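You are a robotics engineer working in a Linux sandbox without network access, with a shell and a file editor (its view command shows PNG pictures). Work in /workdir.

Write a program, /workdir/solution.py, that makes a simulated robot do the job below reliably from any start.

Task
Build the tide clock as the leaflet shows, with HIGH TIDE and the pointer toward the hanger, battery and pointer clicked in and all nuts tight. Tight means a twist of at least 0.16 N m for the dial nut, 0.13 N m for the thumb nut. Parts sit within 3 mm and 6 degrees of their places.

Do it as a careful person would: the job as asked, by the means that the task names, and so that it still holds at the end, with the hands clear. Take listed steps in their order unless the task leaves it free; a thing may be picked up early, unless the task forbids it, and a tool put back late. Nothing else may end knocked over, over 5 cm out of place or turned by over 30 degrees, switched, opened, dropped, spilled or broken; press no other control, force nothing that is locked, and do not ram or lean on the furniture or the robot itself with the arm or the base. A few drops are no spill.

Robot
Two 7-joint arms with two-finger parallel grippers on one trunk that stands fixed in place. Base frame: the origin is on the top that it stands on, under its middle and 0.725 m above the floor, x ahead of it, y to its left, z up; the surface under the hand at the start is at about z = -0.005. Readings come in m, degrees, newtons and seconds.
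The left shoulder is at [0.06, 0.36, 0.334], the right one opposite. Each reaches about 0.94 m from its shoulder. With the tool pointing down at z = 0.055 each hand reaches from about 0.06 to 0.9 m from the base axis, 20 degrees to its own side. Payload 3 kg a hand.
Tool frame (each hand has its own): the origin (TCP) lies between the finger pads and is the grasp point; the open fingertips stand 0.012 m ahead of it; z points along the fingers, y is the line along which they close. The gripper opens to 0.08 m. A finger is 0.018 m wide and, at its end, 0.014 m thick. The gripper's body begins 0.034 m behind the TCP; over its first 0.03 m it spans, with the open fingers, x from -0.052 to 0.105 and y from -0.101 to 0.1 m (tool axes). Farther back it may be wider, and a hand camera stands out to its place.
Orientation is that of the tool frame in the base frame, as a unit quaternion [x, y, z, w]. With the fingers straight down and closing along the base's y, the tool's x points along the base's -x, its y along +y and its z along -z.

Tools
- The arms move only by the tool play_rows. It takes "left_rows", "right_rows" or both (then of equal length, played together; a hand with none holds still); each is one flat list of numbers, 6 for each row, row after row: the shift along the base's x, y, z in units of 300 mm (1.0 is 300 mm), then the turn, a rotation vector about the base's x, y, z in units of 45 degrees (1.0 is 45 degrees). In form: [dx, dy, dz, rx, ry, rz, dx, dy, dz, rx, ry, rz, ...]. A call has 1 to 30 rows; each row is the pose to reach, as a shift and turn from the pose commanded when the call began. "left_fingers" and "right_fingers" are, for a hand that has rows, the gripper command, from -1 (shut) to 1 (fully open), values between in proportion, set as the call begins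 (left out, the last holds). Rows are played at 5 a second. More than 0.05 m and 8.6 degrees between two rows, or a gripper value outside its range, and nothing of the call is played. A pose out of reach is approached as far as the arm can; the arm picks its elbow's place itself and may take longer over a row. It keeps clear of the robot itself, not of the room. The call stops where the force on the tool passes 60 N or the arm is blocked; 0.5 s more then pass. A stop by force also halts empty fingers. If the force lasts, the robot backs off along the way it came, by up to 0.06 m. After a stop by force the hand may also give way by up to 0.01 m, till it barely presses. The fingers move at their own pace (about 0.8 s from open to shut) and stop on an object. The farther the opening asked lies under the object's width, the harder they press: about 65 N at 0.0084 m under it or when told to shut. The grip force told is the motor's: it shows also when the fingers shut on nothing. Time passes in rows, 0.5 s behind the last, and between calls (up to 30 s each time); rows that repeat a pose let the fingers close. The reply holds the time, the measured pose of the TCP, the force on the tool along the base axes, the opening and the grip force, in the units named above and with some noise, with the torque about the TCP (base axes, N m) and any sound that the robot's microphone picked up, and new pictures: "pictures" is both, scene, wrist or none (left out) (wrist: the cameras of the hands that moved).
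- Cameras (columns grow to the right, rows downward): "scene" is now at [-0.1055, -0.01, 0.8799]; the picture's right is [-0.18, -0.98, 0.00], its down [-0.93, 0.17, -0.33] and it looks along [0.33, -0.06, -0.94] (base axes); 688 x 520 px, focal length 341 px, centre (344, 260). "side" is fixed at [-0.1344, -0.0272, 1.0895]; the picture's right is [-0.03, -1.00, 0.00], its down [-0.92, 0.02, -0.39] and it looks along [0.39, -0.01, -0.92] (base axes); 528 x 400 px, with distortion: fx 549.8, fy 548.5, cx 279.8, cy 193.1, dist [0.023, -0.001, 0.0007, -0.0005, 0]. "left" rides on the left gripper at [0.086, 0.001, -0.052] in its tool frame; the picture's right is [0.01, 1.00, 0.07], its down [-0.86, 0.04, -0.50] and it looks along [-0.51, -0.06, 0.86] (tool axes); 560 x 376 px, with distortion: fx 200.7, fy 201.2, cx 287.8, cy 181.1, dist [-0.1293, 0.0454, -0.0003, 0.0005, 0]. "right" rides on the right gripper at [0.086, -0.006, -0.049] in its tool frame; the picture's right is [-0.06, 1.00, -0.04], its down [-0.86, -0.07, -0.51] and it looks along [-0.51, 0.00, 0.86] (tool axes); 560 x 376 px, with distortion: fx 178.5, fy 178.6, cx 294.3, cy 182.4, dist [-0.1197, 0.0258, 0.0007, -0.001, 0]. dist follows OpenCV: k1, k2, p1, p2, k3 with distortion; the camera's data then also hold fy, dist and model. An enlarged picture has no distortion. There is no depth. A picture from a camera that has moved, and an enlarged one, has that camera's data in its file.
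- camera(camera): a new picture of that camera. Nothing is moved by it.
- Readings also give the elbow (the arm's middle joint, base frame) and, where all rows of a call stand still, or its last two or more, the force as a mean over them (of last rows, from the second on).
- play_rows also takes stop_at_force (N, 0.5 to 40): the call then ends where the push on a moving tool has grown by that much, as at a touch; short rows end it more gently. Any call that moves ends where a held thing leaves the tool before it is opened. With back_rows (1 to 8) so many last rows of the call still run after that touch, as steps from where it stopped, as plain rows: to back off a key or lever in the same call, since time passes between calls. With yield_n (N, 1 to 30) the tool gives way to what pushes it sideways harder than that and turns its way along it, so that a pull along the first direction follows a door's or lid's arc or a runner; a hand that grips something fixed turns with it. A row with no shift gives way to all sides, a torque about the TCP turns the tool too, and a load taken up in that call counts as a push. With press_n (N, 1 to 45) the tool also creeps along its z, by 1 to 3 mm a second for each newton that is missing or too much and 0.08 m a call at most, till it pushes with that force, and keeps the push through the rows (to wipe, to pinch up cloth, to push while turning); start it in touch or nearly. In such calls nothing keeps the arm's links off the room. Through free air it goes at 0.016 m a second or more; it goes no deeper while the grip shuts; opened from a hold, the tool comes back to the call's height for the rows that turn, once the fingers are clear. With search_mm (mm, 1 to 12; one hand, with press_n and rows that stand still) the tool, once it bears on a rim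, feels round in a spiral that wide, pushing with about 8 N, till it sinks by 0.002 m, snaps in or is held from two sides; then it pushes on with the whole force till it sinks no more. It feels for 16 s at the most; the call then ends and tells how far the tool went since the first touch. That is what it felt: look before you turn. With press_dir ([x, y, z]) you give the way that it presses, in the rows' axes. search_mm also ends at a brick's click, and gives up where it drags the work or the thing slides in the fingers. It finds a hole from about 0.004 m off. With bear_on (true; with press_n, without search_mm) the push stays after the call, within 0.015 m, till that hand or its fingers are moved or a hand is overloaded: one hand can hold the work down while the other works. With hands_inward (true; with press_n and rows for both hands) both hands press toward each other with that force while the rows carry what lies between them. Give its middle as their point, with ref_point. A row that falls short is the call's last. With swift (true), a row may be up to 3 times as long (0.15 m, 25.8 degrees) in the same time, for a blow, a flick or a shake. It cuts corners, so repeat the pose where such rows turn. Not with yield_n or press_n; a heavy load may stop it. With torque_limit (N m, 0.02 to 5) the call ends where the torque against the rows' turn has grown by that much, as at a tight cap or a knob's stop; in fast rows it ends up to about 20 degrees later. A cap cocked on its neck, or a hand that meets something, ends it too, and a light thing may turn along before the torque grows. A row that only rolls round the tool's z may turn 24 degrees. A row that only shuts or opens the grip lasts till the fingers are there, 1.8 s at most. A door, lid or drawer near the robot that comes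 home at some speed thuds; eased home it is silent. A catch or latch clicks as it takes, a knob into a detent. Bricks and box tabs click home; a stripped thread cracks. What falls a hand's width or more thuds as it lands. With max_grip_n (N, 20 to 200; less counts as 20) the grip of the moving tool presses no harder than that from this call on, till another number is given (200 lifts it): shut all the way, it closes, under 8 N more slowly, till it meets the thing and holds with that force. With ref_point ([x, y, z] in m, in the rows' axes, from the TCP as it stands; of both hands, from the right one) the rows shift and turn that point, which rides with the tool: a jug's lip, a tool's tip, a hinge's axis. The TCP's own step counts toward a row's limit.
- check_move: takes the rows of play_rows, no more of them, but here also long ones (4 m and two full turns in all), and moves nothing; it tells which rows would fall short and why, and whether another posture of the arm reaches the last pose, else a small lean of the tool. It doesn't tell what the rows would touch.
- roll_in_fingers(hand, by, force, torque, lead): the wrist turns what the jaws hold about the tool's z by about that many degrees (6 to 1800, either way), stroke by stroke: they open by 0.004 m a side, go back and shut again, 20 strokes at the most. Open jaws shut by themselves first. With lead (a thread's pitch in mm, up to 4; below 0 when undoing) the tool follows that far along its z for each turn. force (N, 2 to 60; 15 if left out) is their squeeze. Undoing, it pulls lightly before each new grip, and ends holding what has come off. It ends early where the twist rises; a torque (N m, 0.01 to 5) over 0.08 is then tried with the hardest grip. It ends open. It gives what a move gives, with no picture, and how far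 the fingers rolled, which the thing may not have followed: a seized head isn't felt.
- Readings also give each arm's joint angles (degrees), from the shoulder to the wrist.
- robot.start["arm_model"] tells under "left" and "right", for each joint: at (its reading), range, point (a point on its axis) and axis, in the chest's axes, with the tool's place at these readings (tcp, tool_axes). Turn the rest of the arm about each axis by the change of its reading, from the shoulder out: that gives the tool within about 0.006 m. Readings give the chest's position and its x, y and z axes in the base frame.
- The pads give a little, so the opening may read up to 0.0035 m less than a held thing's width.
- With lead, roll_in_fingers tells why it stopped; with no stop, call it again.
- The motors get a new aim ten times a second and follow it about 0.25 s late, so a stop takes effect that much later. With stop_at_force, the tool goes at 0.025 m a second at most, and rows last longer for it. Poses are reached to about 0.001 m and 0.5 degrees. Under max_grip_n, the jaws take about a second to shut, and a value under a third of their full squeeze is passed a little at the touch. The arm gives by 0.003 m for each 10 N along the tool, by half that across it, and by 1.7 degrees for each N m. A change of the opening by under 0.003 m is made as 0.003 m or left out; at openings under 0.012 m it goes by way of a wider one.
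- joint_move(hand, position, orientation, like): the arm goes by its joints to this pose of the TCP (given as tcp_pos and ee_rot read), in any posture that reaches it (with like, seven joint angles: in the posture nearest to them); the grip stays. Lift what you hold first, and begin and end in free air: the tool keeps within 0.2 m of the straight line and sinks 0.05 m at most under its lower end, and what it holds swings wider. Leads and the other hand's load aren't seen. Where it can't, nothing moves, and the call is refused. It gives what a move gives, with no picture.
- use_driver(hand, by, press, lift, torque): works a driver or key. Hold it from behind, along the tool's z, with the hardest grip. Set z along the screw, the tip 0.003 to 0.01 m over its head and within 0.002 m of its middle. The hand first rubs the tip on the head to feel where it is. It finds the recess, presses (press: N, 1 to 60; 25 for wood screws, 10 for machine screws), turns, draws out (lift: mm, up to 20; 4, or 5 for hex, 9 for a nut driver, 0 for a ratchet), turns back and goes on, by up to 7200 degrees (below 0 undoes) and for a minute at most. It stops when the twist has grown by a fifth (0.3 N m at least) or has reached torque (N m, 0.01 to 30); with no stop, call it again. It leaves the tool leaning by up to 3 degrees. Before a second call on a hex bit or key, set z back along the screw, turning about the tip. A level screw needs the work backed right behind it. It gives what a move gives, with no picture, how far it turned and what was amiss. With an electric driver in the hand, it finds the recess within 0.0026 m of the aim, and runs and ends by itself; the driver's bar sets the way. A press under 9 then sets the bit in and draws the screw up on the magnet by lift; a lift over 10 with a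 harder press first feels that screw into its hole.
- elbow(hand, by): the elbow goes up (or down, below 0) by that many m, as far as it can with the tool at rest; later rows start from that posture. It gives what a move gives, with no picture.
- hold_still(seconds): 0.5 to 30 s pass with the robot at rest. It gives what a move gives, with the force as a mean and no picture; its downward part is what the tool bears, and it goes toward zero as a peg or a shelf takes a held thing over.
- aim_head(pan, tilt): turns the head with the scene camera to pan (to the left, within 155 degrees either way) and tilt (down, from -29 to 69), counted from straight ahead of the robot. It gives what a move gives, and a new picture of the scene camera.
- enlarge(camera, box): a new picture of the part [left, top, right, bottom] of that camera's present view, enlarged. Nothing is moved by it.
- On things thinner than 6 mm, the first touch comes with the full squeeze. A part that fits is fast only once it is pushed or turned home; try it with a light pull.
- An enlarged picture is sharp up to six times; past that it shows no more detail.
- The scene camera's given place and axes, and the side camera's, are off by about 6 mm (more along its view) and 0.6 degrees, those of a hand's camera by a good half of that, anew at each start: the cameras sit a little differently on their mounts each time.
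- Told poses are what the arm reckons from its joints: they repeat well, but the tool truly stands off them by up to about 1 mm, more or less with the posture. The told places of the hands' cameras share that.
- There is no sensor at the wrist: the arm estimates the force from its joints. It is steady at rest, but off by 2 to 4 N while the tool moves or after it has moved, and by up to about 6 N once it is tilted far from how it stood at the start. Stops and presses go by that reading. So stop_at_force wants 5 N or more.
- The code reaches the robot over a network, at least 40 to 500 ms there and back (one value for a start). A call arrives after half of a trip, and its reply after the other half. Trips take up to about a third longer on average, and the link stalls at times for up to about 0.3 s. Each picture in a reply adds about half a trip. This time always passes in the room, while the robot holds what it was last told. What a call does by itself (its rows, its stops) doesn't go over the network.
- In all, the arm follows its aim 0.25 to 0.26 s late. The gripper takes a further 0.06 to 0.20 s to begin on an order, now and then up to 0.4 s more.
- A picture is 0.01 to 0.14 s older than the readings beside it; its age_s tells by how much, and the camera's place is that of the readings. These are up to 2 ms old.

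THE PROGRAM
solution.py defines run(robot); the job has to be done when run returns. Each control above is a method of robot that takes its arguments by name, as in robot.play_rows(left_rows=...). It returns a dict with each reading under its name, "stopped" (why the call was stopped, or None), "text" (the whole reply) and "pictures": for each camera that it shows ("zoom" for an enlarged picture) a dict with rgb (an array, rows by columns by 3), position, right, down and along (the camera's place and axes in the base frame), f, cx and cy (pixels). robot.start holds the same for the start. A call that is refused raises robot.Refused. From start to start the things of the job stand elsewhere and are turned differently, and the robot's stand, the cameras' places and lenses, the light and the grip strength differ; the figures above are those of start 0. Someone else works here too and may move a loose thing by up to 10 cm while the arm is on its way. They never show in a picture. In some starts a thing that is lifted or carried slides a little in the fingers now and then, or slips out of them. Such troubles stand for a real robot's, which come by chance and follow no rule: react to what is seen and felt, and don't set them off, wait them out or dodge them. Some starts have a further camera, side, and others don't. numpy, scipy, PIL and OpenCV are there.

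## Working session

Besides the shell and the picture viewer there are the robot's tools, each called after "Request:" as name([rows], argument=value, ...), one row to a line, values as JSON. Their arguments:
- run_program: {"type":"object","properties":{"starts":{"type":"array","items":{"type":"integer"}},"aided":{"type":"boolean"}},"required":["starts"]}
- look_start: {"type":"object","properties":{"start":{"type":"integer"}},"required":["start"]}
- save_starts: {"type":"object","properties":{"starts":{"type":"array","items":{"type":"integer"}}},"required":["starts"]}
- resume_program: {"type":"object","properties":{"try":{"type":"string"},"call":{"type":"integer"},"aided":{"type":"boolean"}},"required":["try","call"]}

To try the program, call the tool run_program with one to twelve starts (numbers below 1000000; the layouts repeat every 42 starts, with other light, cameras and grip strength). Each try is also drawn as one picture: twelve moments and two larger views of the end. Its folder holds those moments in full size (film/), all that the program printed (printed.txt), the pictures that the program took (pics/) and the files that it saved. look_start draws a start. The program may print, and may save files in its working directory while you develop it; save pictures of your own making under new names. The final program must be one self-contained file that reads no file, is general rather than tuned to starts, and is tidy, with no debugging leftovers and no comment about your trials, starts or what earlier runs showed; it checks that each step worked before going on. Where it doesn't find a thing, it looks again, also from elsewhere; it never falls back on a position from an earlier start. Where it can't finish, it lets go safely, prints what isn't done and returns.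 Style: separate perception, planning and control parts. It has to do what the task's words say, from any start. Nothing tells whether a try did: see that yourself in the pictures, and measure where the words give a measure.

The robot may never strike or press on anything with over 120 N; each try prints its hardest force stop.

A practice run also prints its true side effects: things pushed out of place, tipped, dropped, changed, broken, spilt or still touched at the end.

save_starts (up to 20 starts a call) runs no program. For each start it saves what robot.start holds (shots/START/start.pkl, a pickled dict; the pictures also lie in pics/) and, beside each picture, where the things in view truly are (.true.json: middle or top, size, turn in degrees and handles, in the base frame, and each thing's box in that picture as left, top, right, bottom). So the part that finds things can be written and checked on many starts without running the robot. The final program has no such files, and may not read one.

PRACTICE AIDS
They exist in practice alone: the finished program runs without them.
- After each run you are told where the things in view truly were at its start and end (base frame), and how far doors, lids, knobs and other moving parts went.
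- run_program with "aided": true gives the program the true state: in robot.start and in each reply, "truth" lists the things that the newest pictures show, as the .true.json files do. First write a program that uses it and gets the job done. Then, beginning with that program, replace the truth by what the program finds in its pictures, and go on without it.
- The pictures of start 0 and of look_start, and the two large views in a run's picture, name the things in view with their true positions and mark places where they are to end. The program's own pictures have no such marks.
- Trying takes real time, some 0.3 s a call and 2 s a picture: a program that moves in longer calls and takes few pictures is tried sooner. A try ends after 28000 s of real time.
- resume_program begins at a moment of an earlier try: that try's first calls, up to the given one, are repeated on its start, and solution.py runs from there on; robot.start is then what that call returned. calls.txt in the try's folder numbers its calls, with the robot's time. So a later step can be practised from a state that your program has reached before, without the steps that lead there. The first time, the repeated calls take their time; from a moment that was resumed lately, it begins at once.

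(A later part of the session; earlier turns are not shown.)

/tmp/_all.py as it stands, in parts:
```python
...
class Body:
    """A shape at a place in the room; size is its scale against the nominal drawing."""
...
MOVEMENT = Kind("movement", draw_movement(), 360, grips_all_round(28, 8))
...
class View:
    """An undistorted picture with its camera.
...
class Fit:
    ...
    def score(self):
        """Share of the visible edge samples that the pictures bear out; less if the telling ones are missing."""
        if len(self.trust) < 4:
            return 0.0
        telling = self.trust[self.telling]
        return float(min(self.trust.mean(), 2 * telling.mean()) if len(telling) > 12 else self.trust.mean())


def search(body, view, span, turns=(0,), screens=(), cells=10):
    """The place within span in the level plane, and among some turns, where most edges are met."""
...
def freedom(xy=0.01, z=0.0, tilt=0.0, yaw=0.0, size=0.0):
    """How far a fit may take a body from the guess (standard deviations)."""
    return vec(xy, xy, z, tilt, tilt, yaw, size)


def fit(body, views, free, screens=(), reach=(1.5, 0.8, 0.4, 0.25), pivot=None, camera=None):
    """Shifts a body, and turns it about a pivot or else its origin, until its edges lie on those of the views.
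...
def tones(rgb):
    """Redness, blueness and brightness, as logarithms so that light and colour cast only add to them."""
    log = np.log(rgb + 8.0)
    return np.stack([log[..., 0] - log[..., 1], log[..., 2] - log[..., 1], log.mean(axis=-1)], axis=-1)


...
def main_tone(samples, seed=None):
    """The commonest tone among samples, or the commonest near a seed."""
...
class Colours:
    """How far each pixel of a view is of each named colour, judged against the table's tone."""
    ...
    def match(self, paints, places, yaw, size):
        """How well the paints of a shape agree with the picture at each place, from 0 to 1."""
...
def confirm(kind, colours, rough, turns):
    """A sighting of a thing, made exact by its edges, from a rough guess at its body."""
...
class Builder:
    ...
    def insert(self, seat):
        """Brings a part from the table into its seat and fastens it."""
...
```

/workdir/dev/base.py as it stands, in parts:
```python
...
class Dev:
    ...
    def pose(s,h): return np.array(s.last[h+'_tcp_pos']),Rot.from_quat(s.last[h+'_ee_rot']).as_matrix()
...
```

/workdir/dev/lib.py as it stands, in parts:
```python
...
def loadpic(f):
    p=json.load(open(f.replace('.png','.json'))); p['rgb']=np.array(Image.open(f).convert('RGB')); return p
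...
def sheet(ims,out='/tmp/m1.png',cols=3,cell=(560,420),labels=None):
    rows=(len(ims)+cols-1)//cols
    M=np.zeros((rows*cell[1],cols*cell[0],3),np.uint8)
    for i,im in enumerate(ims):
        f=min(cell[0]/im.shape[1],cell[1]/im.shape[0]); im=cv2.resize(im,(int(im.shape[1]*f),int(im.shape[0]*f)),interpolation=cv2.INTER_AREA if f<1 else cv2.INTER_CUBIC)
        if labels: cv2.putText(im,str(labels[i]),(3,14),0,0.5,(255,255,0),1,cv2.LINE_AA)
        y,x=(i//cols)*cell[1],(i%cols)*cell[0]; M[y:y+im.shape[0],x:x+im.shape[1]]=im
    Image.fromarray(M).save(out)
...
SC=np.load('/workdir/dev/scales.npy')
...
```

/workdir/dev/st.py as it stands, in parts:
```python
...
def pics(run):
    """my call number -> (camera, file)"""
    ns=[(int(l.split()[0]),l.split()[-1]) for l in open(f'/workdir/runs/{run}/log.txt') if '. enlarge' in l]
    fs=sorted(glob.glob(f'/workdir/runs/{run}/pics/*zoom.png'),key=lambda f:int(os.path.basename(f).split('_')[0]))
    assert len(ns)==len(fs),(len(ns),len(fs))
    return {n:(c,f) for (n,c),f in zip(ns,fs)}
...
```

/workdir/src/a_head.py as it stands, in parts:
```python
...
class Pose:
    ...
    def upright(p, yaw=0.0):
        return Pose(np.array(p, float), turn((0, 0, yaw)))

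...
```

Request:
run_program(starts=[0,10,13,21,26,28,32,39,40,22], aided=true)

```text
start 0: the program ran to its end; ended at 486 s after 295 calls; force stops 0; side effects: none; picture: runs/035_start0/film.png
truly, at the start (base frame, m): wooden clock case middle [0.24, -0.028, 0.025], turned -89.0 degrees; clock movement middle [0.082, 0.231, 0.017], turned 103.0 degrees; tide dial middle [0.289, -0.373, 0.0], turned 96.0 degrees; porthole ring middle [0.401, 0.292, 0.004], turned -169.0 degrees; clock battery middle [0.226, 0.281, 0.007], turned -98.0 degrees; clock pointer middle [0.158, -0.185, 0.001], turned -151.0 degrees; thumb nut middle [0.123, 0.004, 0.001], turned 36.0 degrees; thumb nut middle [0.066, -0.208, 0.001], turned 153.0 degrees; leaflet middle [0.529, -0.029, 0.128], turned -103.0 degrees
truly, at the end (base frame, m): wooden clock case middle [0.24, -0.028, 0.025], turned -89.0 degrees; clock movement middle [0.362, 0.074, 0.017], turned 42.0 degrees; tide dial middle [0.289, -0.373, 0.0], turned 96.0 degrees; porthole ring middle [0.401, 0.292, 0.004], turned -169.0 degrees; clock battery middle [0.264, 0.129, 0.001], turned -162.0 degrees; clock pointer middle [0.158, -0.185, 0.001], turned -151.0 degrees; thumb nut middle [0.123, 0.004, 0.001], turned 36.0 degrees; thumb nut middle [0.183, 0.119, 0.001], turned 167.0 degrees; leaflet middle [0.529, -0.029, 0.128], turned -103.0 degrees
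[206] fetched movement 51
[237] fetched battery 0
[240] Setback: no hand can get at the dial nut
[254] Setback: no hand can get at the dial nut
[254] FAILED dial nut
[291] fetched thumb nut 48

start 10: the program ran to its end; ended at 131 s after 89 calls; force stops 0; side effects: none; picture: runs/035_start10/film.png
truly, at the start (base frame, m): wooden clock case middle [0.298, -0.148, 0.031], turned 148.0 degrees; clock movement middle [0.135, 0.171, 0.021], turned -165.0 degrees; tide dial middle [0.407, -0.434, 0.003], turned 0.0 degrees; porthole ring middle [0.402, 0.057, 0.006], turned 148.0 degrees; clock battery middle [0.251, 0.07, 0.004], turned -69.0 degrees; dial nut middle [0.488, -0.117, 0.001], turned 19.0 degrees; clock pointer middle [0.47, -0.177, 0.003], turned 143.0 degrees; thumb nut middle [0.173, -0.359, 0.003], turned 89.0 degrees; thumb nut middle [0.32, -0.316, 0.003], turned -171.0 degrees; leaflet middle [0.637, -0.071, 0.139], turned -88.0 degrees
truly, at the end (base frame, m): wooden clock case middle [0.298, -0.148, 0.031], turned 148.0 degrees; clock movement middle [0.135, 0.171, 0.021], turned -165.0 degrees; tide dial middle [0.407, -0.434, 0.003], turned 0.0 degrees; porthole ring middle [0.402, 0.057, 0.006], turned 148.0 degrees; clock battery middle [0.251, 0.07, 0.004], turned -69.0 degrees; dial nut middle [0.488, -0.117, 0.001], turned 19.0 degrees; clock pointer middle [0.564, 0.245, 0.003], turned -127.0 degrees; thumb nut middle [0.173, -0.359, 0.003], turned 89.0 degrees; thumb nut middle [0.32, -0.316, 0.003], turned -171.0 degrees
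[62] fetched pointer 0
[71] Setback: no hand can get at the thumb nut
[89] Setback: no hand can get at the thumb nut
[89] FAILED second thumb nut

start 13: the program ran to its end; ended at 114 s after 61 calls; force stops 0; side effects: none; picture: runs/035_start13/film.png
truly, at the start (base frame, m): wooden clock case middle [0.397, 0.042, 0.028], turned -158.0 degrees; clock movement middle [0.239, -0.158, 0.019], turned -130.0 degrees; tide dial middle [0.411, 0.227, 0.002], turned 118.0 degrees; porthole ring middle [0.411, -0.288, 0.005], turned -152.0 degrees; clock battery middle [0.279, 0.202, 0.009], turned -87.0 degrees; dial nut middle [0.151, -0.272, 0.0], turned -98.0 degrees; clock pointer middle [0.231, -0.298, 0.002], turned 88.0 degrees; thumb nut middle [0.426, -0.097, 0.002], turned -29.0 degrees; thumb nut middle [0.283, -0.243, 0.002], turned 84.0 degrees; leaflet middle [0.634, 0.0, 0.12], turned -85.0 degrees
truly, at the end (base frame, m): wooden clock case middle [0.397, 0.042, 0.028], turned -158.0 degrees; clock movement middle [0.239, -0.158, 0.019], turned -130.0 degrees; tide dial middle [0.411, 0.227, 0.002], turned 118.0 degrees; porthole ring middle [0.411, -0.288, 0.005], turned -152.0 degrees; clock battery middle [0.279, 0.202, 0.009], turned -87.0 degrees; dial nut middle [0.151, -0.272, 0.0], turned -98.0 degrees; clock pointer middle [0.231, -0.298, 0.002], turned 88.0 degrees; thumb nut middle [0.426, -0.097, 0.002], turned -29.0 degrees; thumb nut middle [0.283, -0.243, 0.002], turned 84.0 degrees
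[17] Setback: no hand can get at the dial nut
[24] Setback: no hand can get at the dial nut
[24] FAILED dial nut

start 21: the program ran to its end; ended at 255 s after 147 calls; force stops 0; side effects: the hand isn't clear of tc thumb0; picture: runs/035_start21/film.png
truly, at the start (base frame, m): wooden clock case middle [0.411, 0.148, 0.028], turned -161.0 degrees; clock movement middle [0.212, 0.428, 0.018], turned 69.0 degrees; tide dial middle [0.158, 0.141, -0.001], turned 161.0 degrees; porthole ring middle [0.415, -0.055, 0.003], turned 171.0 degrees; clock battery middle [0.357, 0.339, 0.0], turned -75.0 degrees; dial nut middle [0.214, 0.02, -0.003], turned 124.0 degrees; clock pointer middle [0.219, -0.124, 0.0], turned -125.0 degrees; thumb nut middle [0.079, -0.002, 0.0], turned -143.0 degrees; thumb nut middle [0.261, -0.042, 0.0], turned 31.0 degrees; leaflet middle [0.631, 0.112, 0.128], turned -93.0 degrees
truly, at the end (base frame, m): wooden clock case middle [0.411, 0.148, 0.028], turned -161.0 degrees; clock movement middle [0.327, -0.213, 0.018], turned 50.0 degrees; tide dial middle [0.158, 0.141, -0.001], turned 161.0 degrees; porthole ring middle [0.415, -0.055, 0.003], turned 171.0 degrees; clock battery middle [0.357, 0.339, 0.0], turned -75.0 degrees; dial nut middle [0.214, 0.02, -0.003], turned 124.0 degrees; clock pointer middle [0.219, -0.124, 0.0], turned -125.0 degrees; thumb nut middle [0.079, -0.002, 0.0], turned -143.0 degrees; thumb nut middle [0.261, -0.042, 0.0], turned 31.0 degrees
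[96] fetched movement 48
[109] Setback: no hand can get at the thumb nut
[147] Setback: the thumb nut is no longer under the hand
[147] FAILED second thumb nut

start 26: the program ran to its end; ended at 142 s after 85 calls; force stops 0; side effects: none; picture: runs/035_start26/film.png
truly, at the start (base frame, m): wooden clock case middle [0.322, -0.098, 0.03], turned -33.0 degrees; clock movement middle [0.088, -0.108, 0.021], turned -114.0 degrees; tide dial middle [0.506, -0.238, 0.003], turned -90.0 degrees; porthole ring middle [0.18, 0.078, 0.007], turned 23.0 degrees; clock battery middle [0.126, 0.008, 0.004], turned -21.0 degrees; dial nut middle [0.676, -0.315, 0.002], turned -120.0 degrees; clock pointer middle [0.521, -0.42, 0.004], turned 149.0 degrees; thumb nut middle [0.21, -0.194, 0.004], turned 152.0 degrees; thumb nut middle [0.474, -0.452, 0.004], turned 110.0 degrees; leaflet middle [0.467, 0.145, 0.131], turned -45.0 degrees
truly, at the end (base frame, m): wooden clock case middle [0.322, -0.098, 0.03], turned -33.0 degrees; clock movement middle [0.088, -0.108, 0.021], turned -114.0 degrees; tide dial middle [0.506, -0.238, 0.003], turned -90.0 degrees; porthole ring middle [0.283, 0.065, 0.007], turned -124.0 degrees; clock battery middle [0.126, 0.008, 0.004], turned -21.0 degrees; dial nut middle [0.676, -0.315, 0.002], turned -120.0 degrees; clock pointer middle [0.521, -0.42, 0.004], turned 149.0 degrees; thumb nut middle [0.21, -0.194, 0.004], turned 152.0 degrees; thumb nut middle [0.474, -0.452, 0.004], turned 110.0 degrees; leaflet middle [0.467, 0.145, 0.131], turned -45.0 degrees
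[82] fetched ring 0

start 28: the program ran to its end; ended at 298 s after 141 calls; force stops 0; side effects: none; picture: runs/035_start28/film.png
truly, at the start (base frame, m): wooden clock case middle [0.35, 0.033, 0.024], turned 66.0 degrees; clock movement middle [0.095, -0.007, 0.015], turned -163.0 degrees; tide dial middle [0.405, -0.283, -0.002], turned -41.0 degrees; porthole ring middle [0.327, 0.309, 0.001], turned 74.0 degrees; clock battery middle [0.155, -0.244, -0.001], turned -131.0 degrees; dial nut middle [0.236, -0.214, -0.004], turned 85.0 degrees; clock pointer middle [0.23, 0.245, 0.004], turned 0.0 degrees; thumb nut middle [0.177, -0.307, -0.002], turned -42.0 degrees; thumb nut middle [0.237, -0.099, -0.002], turned -55.0 degrees; leaflet middle [0.622, 0.012, 0.122], turned -84.0 degrees
truly, at the end (base frame, m): wooden clock case middle [0.35, 0.033, 0.024], turned 66.0 degrees; clock movement middle [0.442, -0.144, 0.015], turned 3.0 degrees; tide dial middle [0.405, -0.283, -0.002], turned -41.0 degrees; porthole ring middle [0.327, 0.309, 0.001], turned 74.0 degrees; clock battery middle [0.321, -0.134, -0.001], turned -62.0 degrees; dial nut middle [0.236, -0.214, -0.004], turned 85.0 degrees; clock pointer middle [0.23, 0.245, 0.004], turned 0.0 degrees; thumb nut middle [0.212, 0.118, -0.002], turned 16.0 degrees; thumb nut middle [0.237, -0.099, -0.002], turned -55.0 degrees; leaflet middle [0.622, 0.012, 0.122], turned -84.0 degrees
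[61] fetched movement -30
[89] fetched battery -21
[137] fetched thumb nut 54

start 32: the program ran to its end; ended at 104 s after 55 calls; force stops 0; side effects: none; picture: runs/035_start32/film.png
truly, at the start (base frame, m): wooden clock case middle [0.389, -0.195, 0.028], turned 9.0 degrees; clock movement middle [0.359, 0.039, 0.018], turned -153.0 degrees; tide dial middle [0.427, 0.179, 0.0], turned 61.0 degrees; porthole ring middle [0.467, -0.443, 0.004], turned -89.0 degrees; clock battery middle [0.216, -0.118, 0.001], turned 9.0 degrees; clock pointer middle [0.28, 0.041, 0.001], turned -178.0 degrees; thumb nut middle [0.261, -0.409, 0.001], turned -168.0 degrees; thumb nut middle [0.256, -0.277, 0.001], turned 153.0 degrees; leaflet middle [0.633, -0.061, 0.126], turned -93.0 degrees
truly, at the end (base frame, m): wooden clock case middle [0.389, -0.195, 0.028], turned 9.0 degrees; clock movement middle [0.359, 0.039, 0.018], turned -153.0 degrees; tide dial middle [0.427, 0.179, 0.0], turned 61.0 degrees; porthole ring middle [0.467, -0.443, 0.004], turned -89.0 degrees; clock battery middle [0.216, -0.118, 0.001], turned 9.0 degrees; dial nut middle [0.152, -0.492, -0.001], turned -159.0 degrees; clock pointer middle [0.28, 0.041, 0.001], turned -178.0 degrees; thumb nut middle [0.261, -0.409, 0.001], turned -168.0 degrees; thumb nut middle [0.256, -0.277, 0.001], turned 153.0 degrees
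[17] Setback: no hand can get at the dial nut
[23] Setback: no hand can get at the dial nut
[23] FAILED dial nut

start 39: the program ran to its end; ended at 451 s after 314 calls; force stops 0; side effects: none; picture: runs/035_start39/film.png
truly, at the start (base frame, m): wooden clock case middle [0.27, -0.049, 0.03], turned -56.0 degrees; clock movement middle [0.105, 0.18, 0.021], turned -24.0 degrees; tide dial middle [0.364, 0.21, 0.003], turned 174.0 degrees; porthole ring middle [0.407, -0.269, 0.006], turned 83.0 degrees; clock battery middle [0.132, -0.255, 0.003], turned 16.0 degrees; dial nut middle [0.299, 0.102, 0.001], turned -71.0 degrees; clock pointer middle [0.197, 0.146, 0.003], turned 7.0 degrees; thumb nut middle [0.215, -0.307, 0.003], turned 10.0 degrees; thumb nut middle [0.29, -0.203, 0.003], turned -169.0 degrees; leaflet middle [0.596, -0.015, 0.14], turned -84.0 degrees
truly, at the end (base frame, m): wooden clock case middle [0.27, -0.049, 0.03], turned -56.0 degrees; clock movement middle [0.105, 0.18, 0.021], turned -24.0 degrees; tide dial middle [0.364, 0.21, 0.003], turned 174.0 degrees; porthole ring middle [0.407, -0.269, 0.006], turned 83.0 degrees; clock battery middle [0.132, -0.255, 0.003], turned 16.0 degrees; dial nut middle [0.299, 0.102, 0.001], turned -71.0 degrees; clock pointer middle [0.197, 0.146, 0.003], turned 7.0 degrees; thumb nut middle [0.44, 0.022, 0.003], turned 177.0 degrees; thumb nut middle [0.29, -0.203, 0.003], turned -169.0 degrees; leaflet middle [0.596, -0.015, 0.14], turned -84.0 degrees
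[172] Setback: the battery is nowhere to be seen
[285] Setback: the battery is nowhere to be seen
[285] FAILED battery
[311] fetched thumb nut -10

start 40: the program ran to its end; ended at 149 s after 72 calls; force stops 0; side effects: none; picture: runs/035_start40/film.png
truly, at the start (base frame, m): wooden clock case middle [0.379, 0.035, 0.024], turned -92.0 degrees; clock movement middle [0.387, 0.281, 0.016], turned 75.0 degrees; tide dial middle [0.522, 0.293, -0.002], turned -11.0 degrees; porthole ring middle [0.34, -0.351, 0.001], turned 89.0 degrees; clock battery middle [0.303, 0.265, -0.001], turned -68.0 degrees; dial nut middle [0.151, -0.147, -0.004], turned -152.0 degrees; clock pointer middle [-0.001, -0.111, -0.002], turned 95.0 degrees; thumb nut middle [0.271, -0.081, -0.002], turned 3.0 degrees; thumb nut middle [0.338, -0.094, -0.002], turned -36.0 degrees; leaflet middle [0.621, -0.028, 0.135], turned -101.0 degrees
truly, at the end (base frame, m): wooden clock case middle [0.379, 0.035, 0.024], turned -92.0 degrees; clock movement middle [0.387, 0.281, 0.016], turned 75.0 degrees; tide dial middle [0.522, 0.293, -0.002], turned -11.0 degrees; porthole ring middle [0.34, -0.351, 0.001], turned 89.0 degrees; clock battery middle [0.303, 0.265, -0.001], turned -68.0 degrees; dial nut middle [0.151, -0.147, -0.004], turned -152.0 degrees; clock pointer middle [0.158, 0.011, -0.002], turned 48.0 degrees; thumb nut middle [0.271, -0.081, -0.002], turned 3.0 degrees; thumb nut middle [0.338, -0.094, -0.002], turned -36.0 degrees; leaflet middle [0.621, -0.028, 0.135], turned -101.0 degrees
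[37] Setback: the left hand cannot get a look at the pointer
[68] fetched pointer 54

start 22: the program ran to its end; ended at 167 s after 111 calls; force stops 0; side effects: none; picture: runs/035_start22/film.png
truly, at the start (base frame, m): wooden clock case middle [0.295, -0.121, 0.033], turned 101.0 degrees; clock movement middle [0.116, 0.008, 0.023], turned -140.0 degrees; tide dial middle [0.413, 0.107, 0.005], turned 107.0 degrees; porthole ring middle [0.365, -0.401, 0.009], turned -73.0 degrees; clock battery middle [0.24, 0.047, 0.006], turned -120.0 degrees; dial nut middle [0.221, -0.207, 0.004], turned -113.0 degrees; clock pointer middle [0.446, -0.217, 0.006], turned 92.0 degrees; thumb nut middle [0.31, -0.293, 0.006], turned 48.0 degrees; leaflet middle [0.625, -0.184, 0.123], turned -95.0 degrees
truly, at the end (base frame, m): wooden clock case middle [0.295, -0.121, 0.033], turned 101.0 degrees; clock movement middle [0.116, 0.008, 0.023], turned -140.0 degrees; tide dial middle [0.413, 0.107, 0.005], turned 107.0 degrees; porthole ring middle [0.365, -0.401, 0.009], turned -73.0 degrees; clock battery middle [0.24, 0.047, 0.006], turned -120.0 degrees; dial nut middle [0.186, -0.169, 0.004], turned -112.0 degrees; clock pointer middle [0.446, -0.217, 0.006], turned 92.0 degrees; thumb nut middle [0.31, -0.293, 0.006], turned 48.0 degrees
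[81] Setback: the thumb nut is no longer under the hand
[111] Setback: the thumb nut is no longer under the hand
[111] FAILED second thumb nut
```

```bash
cd /workdir; export W=135; echo S0; ./lg 035_start0 0 30 | grep seen; ./lg 035_start0 30 260 | grep -v "seen\|study\|find_again True case" | head -30; ./lg 035_start0 170 260 | grep "seen dial nut" | uniq -f2;  echo S10; ./lg 035_start10 64 89 all | grep "check\|PRINT\|again\|seen thumb" | head -14; echo S13; ./lg 035_start13 0 18 | grep "nut";  echo S32; ./lg 035_start32 0 18 | grep "nut"
```

```text
S0
 17   13   seen case [210.3 -23.0 -5.0] yaw-89.5 sc0.66 ERR[-10.1 5.4 0.0] y-0.5
 17   13   seen ring [392.0 299.5 -5.0] yaw11.5 sc0.88 ERR[-9.0 7.5 0.0] y0.5
 17   13   seen dial [278.8 -370.9 -5.0] yaw95.5 sc0.84 ERR[-10.2 2.1 0.0] y-0.5
 17   13   seen battery [217.2 291.0 -5.0] yaw-100.8 sc0.86 ERR[-8.8 10.0 -5.5] y-2.8 truetilt10
 17   13   seen pointer [139.3 -168.3 -5.0] yaw-150.4 sc0.89 ERR[-11.0 2.9 0.0] y0.6
 17   13   seen thumb nut [54.1 -205.0 -5.0] yaw0.0 sc0.90 ERR[-11.9 3.0 0.0]
 17   13   seen thumb nut [111.1 9.4 -5.0] yaw0.0 sc0.88 ERR[-11.9 5.4 0.0]
 17   13   seen case [477.2 202.3 -5.0] yaw109.2 sc0.56 ERR[256.8 230.6 0.0] y-161.8
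 17   13   seen rest [213.2 280.2 -5.0] yaw81.5 sc0.65 
 36   74   calib right [0.2 -1.3 0.7] [-0.29  0.02 -0.4 ] size0.9231 level-4.8 ['0.87', '0.88', '0.87', '0.88', '0.87', '0.87', '0.88',
 53  113 >> calibrate   real221
 72  149   calib left [0.5 0.6 8.9] [0.08 0.   0.4 ] size0.9206 level-5.0 ['0.89', '0.91', '0.88', '0.88', '0.89', '0.89', '0.91', '0.9
137  242 >> choose movement movement  real354
163  270   find_again True movement [77.9 231.1 -5.0] yaw103.2 sc0.75 ERR[-0.5 0.9 -0.0] y0.2
189  284   move left table [ 0  0 28] 15 pitch 51 cost2.22
189  284 >> take  movement   real416
194  299   triangulate movement [78.0 231.1 -4.8] yaw103.3 d [0.1 -0.0 0.2] sc0.70 n317 ERR[-0.4 0.9 0.2] y0.3
194  299   triangulate movement [78.0 231.2 -4.8] yaw103.3 d [0.0 0.1 0.0] sc0.83 n131 ERR[-0.4 1.0 0.2] y0.3
198  306 >> set_down    real429
206  323 PRINT fetched movement 51
210  326   find_again True movement [358.8 76.8 -5.0] yaw41.6 sc0.46 ERR[-0.7 0.0 -0.0] y-0.4
210  326 >> choose battery battery  real449
220  346   find_again True battery [227.1 281.9 0.5] yaw-98.4 sc0.88 ERR[1.1 0.9 -0.0] y-0.4 truetilt10
221  346   move right table [0 0 4] 90 pitch 0 cost0.00
221  346 >> take  battery   real465
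225  354   triangulate battery [227.1 282.1 1.4] yaw-98.2 d [0.0 0.2 0.9] sc0.64 n198 ERR[1.1 1.1 0.8] y-0.2 truetilt10
225  354   triangulate battery [227.1 282.4 1.4] yaw-98.2 d [-0.0 0.2 0.0] sc0.75 n96 ERR[1.1 1.4 0.8] y-0.2 truetilt10
229  361 >> set_down    real476
237  376 PRINT fetched battery 0
240  378   find_again True battery [265.6 130.5 -5.0] yaw-162.2 sc0.89 ERR[1.6 1.5 0.4] y-0.2 truetilt11
240  378 >> choose dial nut dial nut  real493
240  378 PRINT Setback: no hand can get at the dial nut
240  378 >> free_hands  real493
243  382 >> survey  real496
254  390 >> choose dial nut dial nut  real520
254  390 PRINT Setback: no hand can get at the dial nut
254  390 PRINT FAILED dial nut
256  409 True
259  412 True
S10
 65  118   find_again True pointer [549.4 255.3 -3.3] yaw-126.6 sc0.85 ERR[-0.5 -0.3 0.7] y0.4
 66  118   . check left left hand would fall short: row 28, 29, 30 (row 28: joint 2, 7 at its end (1 is at the shoulder); short by 0.01
 67  118   . check left left hand would fall short: row 28, 29, 30 (row 28: joint 2, 7 at its end (1 is at the shoulder); short by 0.01
 68  118   . check left left hand would fall short: row 27, 28, 29 (row 27: joint 2, 7 at its end (1 is at the shoulder); short by 0.01
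 69  118   . check left left hand would fall short: row 24, 25, 26, 27, 28, 29, 30 (row 24: joint 1, 7 at its end (1 is at the shoulder
 70  118   . check left left hand would fall short: row 28, 29, 30 (row 28: joint 2, 7 at its end (1 is at the shoulder); short by 0.01
 71  118   . check left left hand would fall short: row 28, 29, 30 (row 28: joint 2, 7 at its end (1 is at the shoulder); short by 0.01
 71  118 PRINT Setback: no hand can get at the thumb nut
 75  123   . check left ok
 83  128   seen thumb nut [319.1 -315.4 -3.3] yaw0.0 sc0.87 ERR[-0.9 0.6 0.7]
 84  128   . check left left hand would fall short: row 27, 28, 29, 30 (row 27: joint 2, 7 at its end (1 is at the shoulder); short by 
 85  128   . check left left hand would fall short: row 27, 28, 29, 30 (row 27: joint 2, 7 at its end (1 is at the shoulder); short by 
 86  128   . check left left hand would fall short: row 27, 28, 29, 30 (row 27: joint 2, 7 at its end (1 is at the shoulder); short by 
 87  128   . check left left hand would fall short: row 27, 28, 29, 30 (row 27: joint 2, 7 at its end (1 is at the shoulder); short by 
S13
 17   10   seen thumb nut [434.2 -106.9 -5.0] yaw0.0 sc0.88 ERR[8.2 -9.9 -1.0]
 17   10   seen thumb nut [290.9 -252.6 -5.0] yaw0.0 sc0.84 ERR[7.9 -9.6 -1.0]
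 17   10 >> choose dial nut dial nut  real119
 17   10 PRINT Setback: no hand can get at the dial nut
S32
 17   12   seen thumb nut [256.4 -275.1 -5.0] yaw0.0 sc0.90 ERR[0.4 1.9 1.0]
 17   12   seen thumb nut [260.5 -408.1 -5.0] yaw0.0 sc0.90 ERR[-0.5 0.9 1.0]
 17   12 >> choose dial nut dial nut  real117
 17   12 PRINT Setback: no hand can get at the dial nut
```

```bash
cd /workdir && export W=135; echo S21; ./lg 035_start21 98 150 | grep -v "seen [^t]\|study\|find_again True case" | head -30; echo S22;  ./lg 035_start22 0 112 | grep -v "study\|find_again True case\|seen [^td]" | head -30; echo S39; ./lg 035_start39 0 20 | grep seen
```

```text
S21
100  176   find_again False movement [324.7 -209.7 -7.4] yaw49.9 sc1.00 ERR[0.9 0.5 -0.4] y-0.1
101  176   find_again False movement [324.7 -209.7 -7.4] yaw49.9 sc1.00 ERR[0.9 0.5 -0.4] y-0.1
104  181   find_again True movement [324.9 -210.8 -7.4] yaw50.0 sc0.81 ERR[1.1 -0.5 -0.4] y-0.0
104  181 >> choose thumb nut second thumb nut  real300
109  193 PRINT Setback: no hand can get at the thumb nut
109  193 >> free_hands  real311
112  197 >> survey  real313
123  211   seen thumb nut [262.0 -42.2 -7.4] yaw0.0 sc0.88 ERR[1.0 -0.2 -0.4]
123  211 >> search_table thumb nut  real329
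127  218   seen thumb nut [262.0 -42.2 -7.4] yaw0.0 sc0.88 ERR[1.0 -0.2 -0.4]
132  224   seen thumb nut [80.3 -2.1 -7.4] yaw0.0 sc0.69 ERR[1.3 -0.1 -0.4]
132  224   seen thumb nut [262.0 -42.2 -7.4] yaw0.0 sc0.88 ERR[1.0 -0.2 -0.4]
132  224 >> choose thumb nut second thumb nut  real341
141  241   find_again True thumb nut [79.3 -2.6 -7.4] yaw0.0 sc0.79 ERR[0.3 -0.6 -0.4]
142  241   move left table [0 0 6] 180 pitch 54 cost3.06
142  241 >> take  thumb nut   real359
147  254   triangulate thumb nut [79.8 -2.7 -7.0] yaw0.0 d [0.5 -0.1 0.4] sc0.47 n165 ERR[0.8 -0.7 0.0]
147  254   triangulate thumb nut [79.8 -2.7 -7.0] yaw0.0 d [0.0 -0.0 0.0] sc0.28 n75 ERR[0.8 -0.7 0.0]
147  254 PRINT Setback: the thumb nut is no longer under the hand
147  254 PRINT FAILED second thumb nut
147  254 END real367
S22
  2    2 >> survey  real2
 17   10   seen dial [420.2 110.0 -5.0] yaw107.2 sc0.89 ERR[7.2 3.0 -4.0] y0.2
 17   10   seen thumb nut [317.0 -291.9 -5.0] yaw0.0 sc0.91 ERR[7.0 1.1 -4.0]
 17   10   seen dial nut [227.9 -206.0 -5.0] yaw0.0 sc0.86 ERR[6.9 1.0 -4.0]
 17   10 >> choose thumb nut second thumb nut  real125
 17   10 >> calibrate   real126
 38   77   calib left [-3.0 -2.2 5.5] [-0.83 -0.34  0.14] size1.0191 level0.1 ['0.88', '0.91', '0.85', '0.79', '0.90', '0.85', '0.90', 
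 47   87 >> calibrate   real209
 66  120   calib right [-0.5 -4.1 -7.9] [ 0.21 -0.29 -0.37] size1.0186 level-0.8 ['0.88', '0.88', '0.84', '0.83', '0.85', '0.87', '0.88
 76  126   move left table [8.8 0.  1.5] 0 pitch -10 cost1.06
 76  126 >> take  thumb nut   real255
 81  134   triangulate case [295.0 127.1 0.0] yaw173.1 d [0.0 -0.0 0.9] sc0.46 n163 ERR[-21.0 244.0 1.0] y72.1
 81  134   triangulate case [295.0 127.1 0.0] yaw173.1 d [0.0 0.0 0.0] sc0.29 n82 ERR[-21.0 244.0 1.0] y72.1
 81  134 PRINT Setback: the thumb nut is no longer under the hand
 81  134 >> free_hands  real261
 84  138 >> survey  real264
 93  142   seen dial [414.0 108.2 -0.8] yaw107.2 sc0.89 ERR[1.0 1.2 0.2] y0.2
 93  142   seen dial nut [221.7 -207.8 -0.8] yaw0.0 sc0.86 ERR[35.7 -38.8 0.2]
 93  142   seen thumb nut [310.8 -293.7 -0.8] yaw0.0 sc0.91 ERR[0.8 -0.7 0.2]
 93  142 >> choose thumb nut second thumb nut  real274
107  161   move right table [8.8 0.  1.5] 0 pitch -10 cost0.25
107  161 >> take  thumb nut   real290
111  167   triangulate case [294.6 132.9 -1.2] yaw172.7 d [0.1 0.4 -0.3] sc0.32 n172 ERR[-21.4 249.9 -0.2] y71.7
111  167   triangulate case [294.6 133.0 -1.2] yaw172.7 d [-0.0 0.0 0.0] sc0.29 n84 ERR[-21.4 249.9 -0.2] y71.7
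111  167 PRINT Setback: the thumb nut is no longer under the hand
111  167 PRINT FAILED second thumb nut
111  167 END real294
S39
 17   12   seen case [250.1 -63.6 -5.0] yaw-55.8 sc0.64 ERR[-1.9 -2.5 -1.0] y0.2
 17   12   seen ring [405.6 -270.7 -5.0] yaw83.1 sc0.88 ERR[-1.4 -1.7 -1.0] y0.1
 17   12   seen dial [361.7 210.2 -5.0] yaw173.8 sc0.92 ERR[-2.3 0.2 -1.0] y-0.2
 17   12   seen movement [103.3 183.0 -5.0] yaw-23.6 sc0.76 ERR[-3.3 -0.8 -1.0] y0.4
 17   12   seen pointer [195.7 127.9 -5.0] yaw7.0 sc0.85 ERR[-3.4 -0.7 -1.0] y-0.0
 17   12   seen thumb nut [213.1 -311.1 -5.0] yaw0.0 sc0.94 ERR[-1.9 -4.1 -1.0]
 17   12   seen thumb nut [287.3 -206.0 -5.0] yaw0.0 sc0.94 ERR[-2.7 -3.0 -1.0]
 17   12   seen dial nut [296.4 100.8 -5.0] yaw0.0 sc0.88 ERR[-2.6 -1.2 -1.0]
 17   12   seen rest [199.2 242.6 -5.0] yaw95.4 sc0.80 
```

```bash
cd /workdir/runs && ls 035_start39/ov_* | wc -l; cat > /tmp/t.py <<'E'
import sys; sys.path.insert(0,'/workdir/dev')
from st import *
def pic(r,n):
    f=glob.glob(f'/workdir/runs/{r}/ov_{n:03d}_*.jpg')
    return np.array(Image.open(f[0])) if f else loadpic(pics(r)[n][1])['rgb']
A=[a.split(':') for a in sys.argv[1:]]
sheet([pic(r,int(n)) for r,n in A],cols=3,cell=(480,330),labels=sys.argv[1:])
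E
cp /tmp/t.py /workdir/dev/sh.py; grep enlarge 035_start0/log.txt | awk '$1>254 && $1<272{printf $1" "}'; python /workdir/dev/sh.py 035_start21:147 035_start21:141 035_start21:100 035_start22:81 035_start0:257 035_start0:260 035_start0:194 035_start39:14 035_start0:17
```

```text
23
257 260 264 268 
```

View /tmp/m1.png

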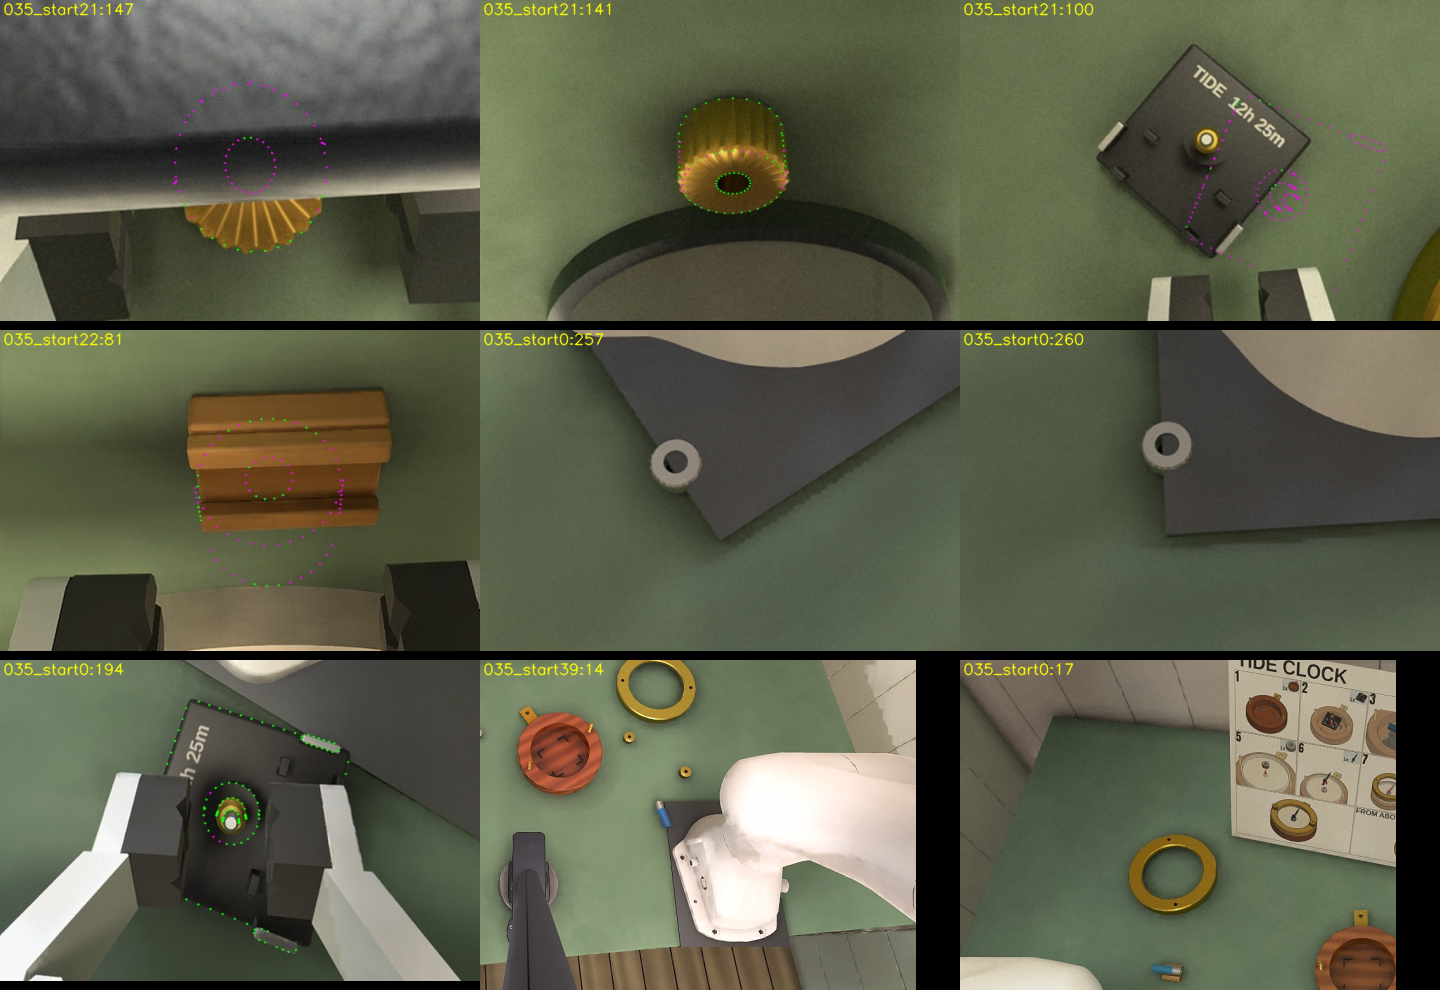

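```bash
cd /workdir && cat runs/03[015]_*/log.txt | grep "find_again True" | python -c "
import sys,re,collections
D=collections.defaultdict(list)
for l in sys.stdin:
    m=re.search(r'True ([a-z ]+) \[.*sc([0-9.]+)',l); D[m[1]].append(float(m[2]))
for k,v in D.items(): print(k,len(v),sorted(v)[:12])
"; cat > /tmp/t.py <<'E'
import sys; sys.path.insert(0,'/workdir/dev')
from st import *
for run,n,p,yaw,size in (('035_start21',100,(.3247,-.2107,-.0074),50,SC[21]),('035_start0',210,(.3588,.0768,-.005),41.6,SC[0])):
    v=View(loadpic(pics(run)[n][1]),np.zeros(6)); c=Colours(v,main_tone(tones(v.smooth[::8,::8]).reshape(-1,3)),[])
    t=confirm(MOVEMENT,c,search(Body(MOVEMENT.shape,Pose.upright(p,yaw),size),v,.01),(-3,0,3)); f=fit(t.body,[v],freedom(z=.005,yaw=2))
    print(t.score,f.score(),f.trust.mean(),f.trust[f.telling].mean(),[(P[0],round(float(c.match([P],t.body.pose.p[None],t.body.pose.yaw,size)[0]),2)) for P in MOVEMENT.shape.paints])
E
python /tmp/t.py; cat dev/t7.py
```

```text
case 295 [0.45, 0.45, 0.46, 0.47, 0.47, 0.47, 0.47, 0.47, 0.48, 0.48, 0.48, 0.48]
movement 34 [0.46, 0.52, 0.55, 0.56, 0.56, 0.58, 0.64, 0.66, 0.66, 0.67, 0.7, 0.71]
battery 21 [0.78, 0.79, 0.79, 0.8, 0.81, 0.81, 0.81, 0.81, 0.82, 0.82, 0.82, 0.82]
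dial 18 [0.68, 0.71, 0.76, 0.76, 0.81, 0.85, 0.85, 0.85, 0.86, 0.87, 0.87, 0.89]
dial nut 22 [0.79, 0.8, 0.84, 0.85, 0.86, 0.87, 0.88, 0.89, 0.89, 0.9, 0.91, 0.91]
pointer 34 [0.5, 0.53, 0.53, 0.7, 0.75, 0.76, 0.81, 0.81, 0.81, 0.82, 0.82, 0.82]
ring 22 [0.67, 0.73, 0.77, 0.78, 0.82, 0.83, 0.84, 0.85, 0.87, 0.88, 0.88, 0.88]
thumb nut 35 [0.5, 0.53, 0.54, 0.57, 0.77, 0.78, 0.79, 0.79, 0.79, 0.79, 0.8, 0.81]
0.3379244458184429 0.4606096862263404 0.4606096862263404 0.48647069727928305 [('dark', 1.0), ('table', 1.0), ('dark', 1.0), ('not dark', 1.0), ('brass', 0.02), ('bright', 0.4)]
0.32282053415409945 0.5014224086936236 0.5014224086936236 0.8190317668322132 [('dark', 0.97), ('table', 1.0), ('dark', 1.0), ('not dark', 1.0), ('brass', 0.02), ('bright', 0.42)]
from lib import *
import time
for d in sorted(glob.glob('/workdir/runs/022_*')):
    if not os.path.exists(d+'/truth.pkl'): continue
    s=SC[int(d.split('start')[1])%42]; TT=pickle.load(open(d+'/truth.pkl','rb')); T=[truebody(t,s) for t in TT if 'leaf' not in t['name']]
    lf=[t for t in TT if 'leaf' in t['name']][0]
    v=View(loadpic(sorted(glob.glob(d+'/pics/*scene.png'))[-1]),np.zeros(6)); table=find_table(v,-0.005)
    allp=table.pose.apply(lattice(np.arange(-.42,.42,.003),np.arange(-.63,.63,.003),0))
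    tone=main_tone(tones(v.sample(v.project(allp[::37]))))
    L=find_leaflet(Colours(v,tone,[TRUNK]),table); print(d,'leaflet',L.pose.p[:2]-lf['centre'][:2],'%.1f %.3f'%(L.pose.yaw-lf['yaw'],L.size-lf['size'][0]/.42))
    for i,v in enumerate(zooms(d)):
        t0=time.time(); P=allp[v.shows(v.project(allp))]
        c=Colours(v,main_tone(tones(v.sample(v.project(P[::11])))),[TRUNK,L]); out=[]
        for k in KINDS:
            S=spot(k,c,P,s); 
            for kk,b in T:
                if kk is k and v.shows(v.project(b.pose.p),10):
                    m=[x for x in S if flat_distance(x.body.pose.p,b.pose.p)<0.03]
                    out.append('%s %s'%(k.name,'%.2f/%d'%(m[0].score,wrap(m[0].body.pose.yaw-b.pose.yaw,k.symmetry or 1)) if m else 'MISS')); S=[x for x in S if x not in m]
            out+=['?%s %.2f'%(k.name,x.score) for x in S[:1] if x.score>0.5]
        print(i,'%.1fs'%(time.time()-t0),'; '.join(sorted(out,key=lambda x:x[0]=='?')))
```

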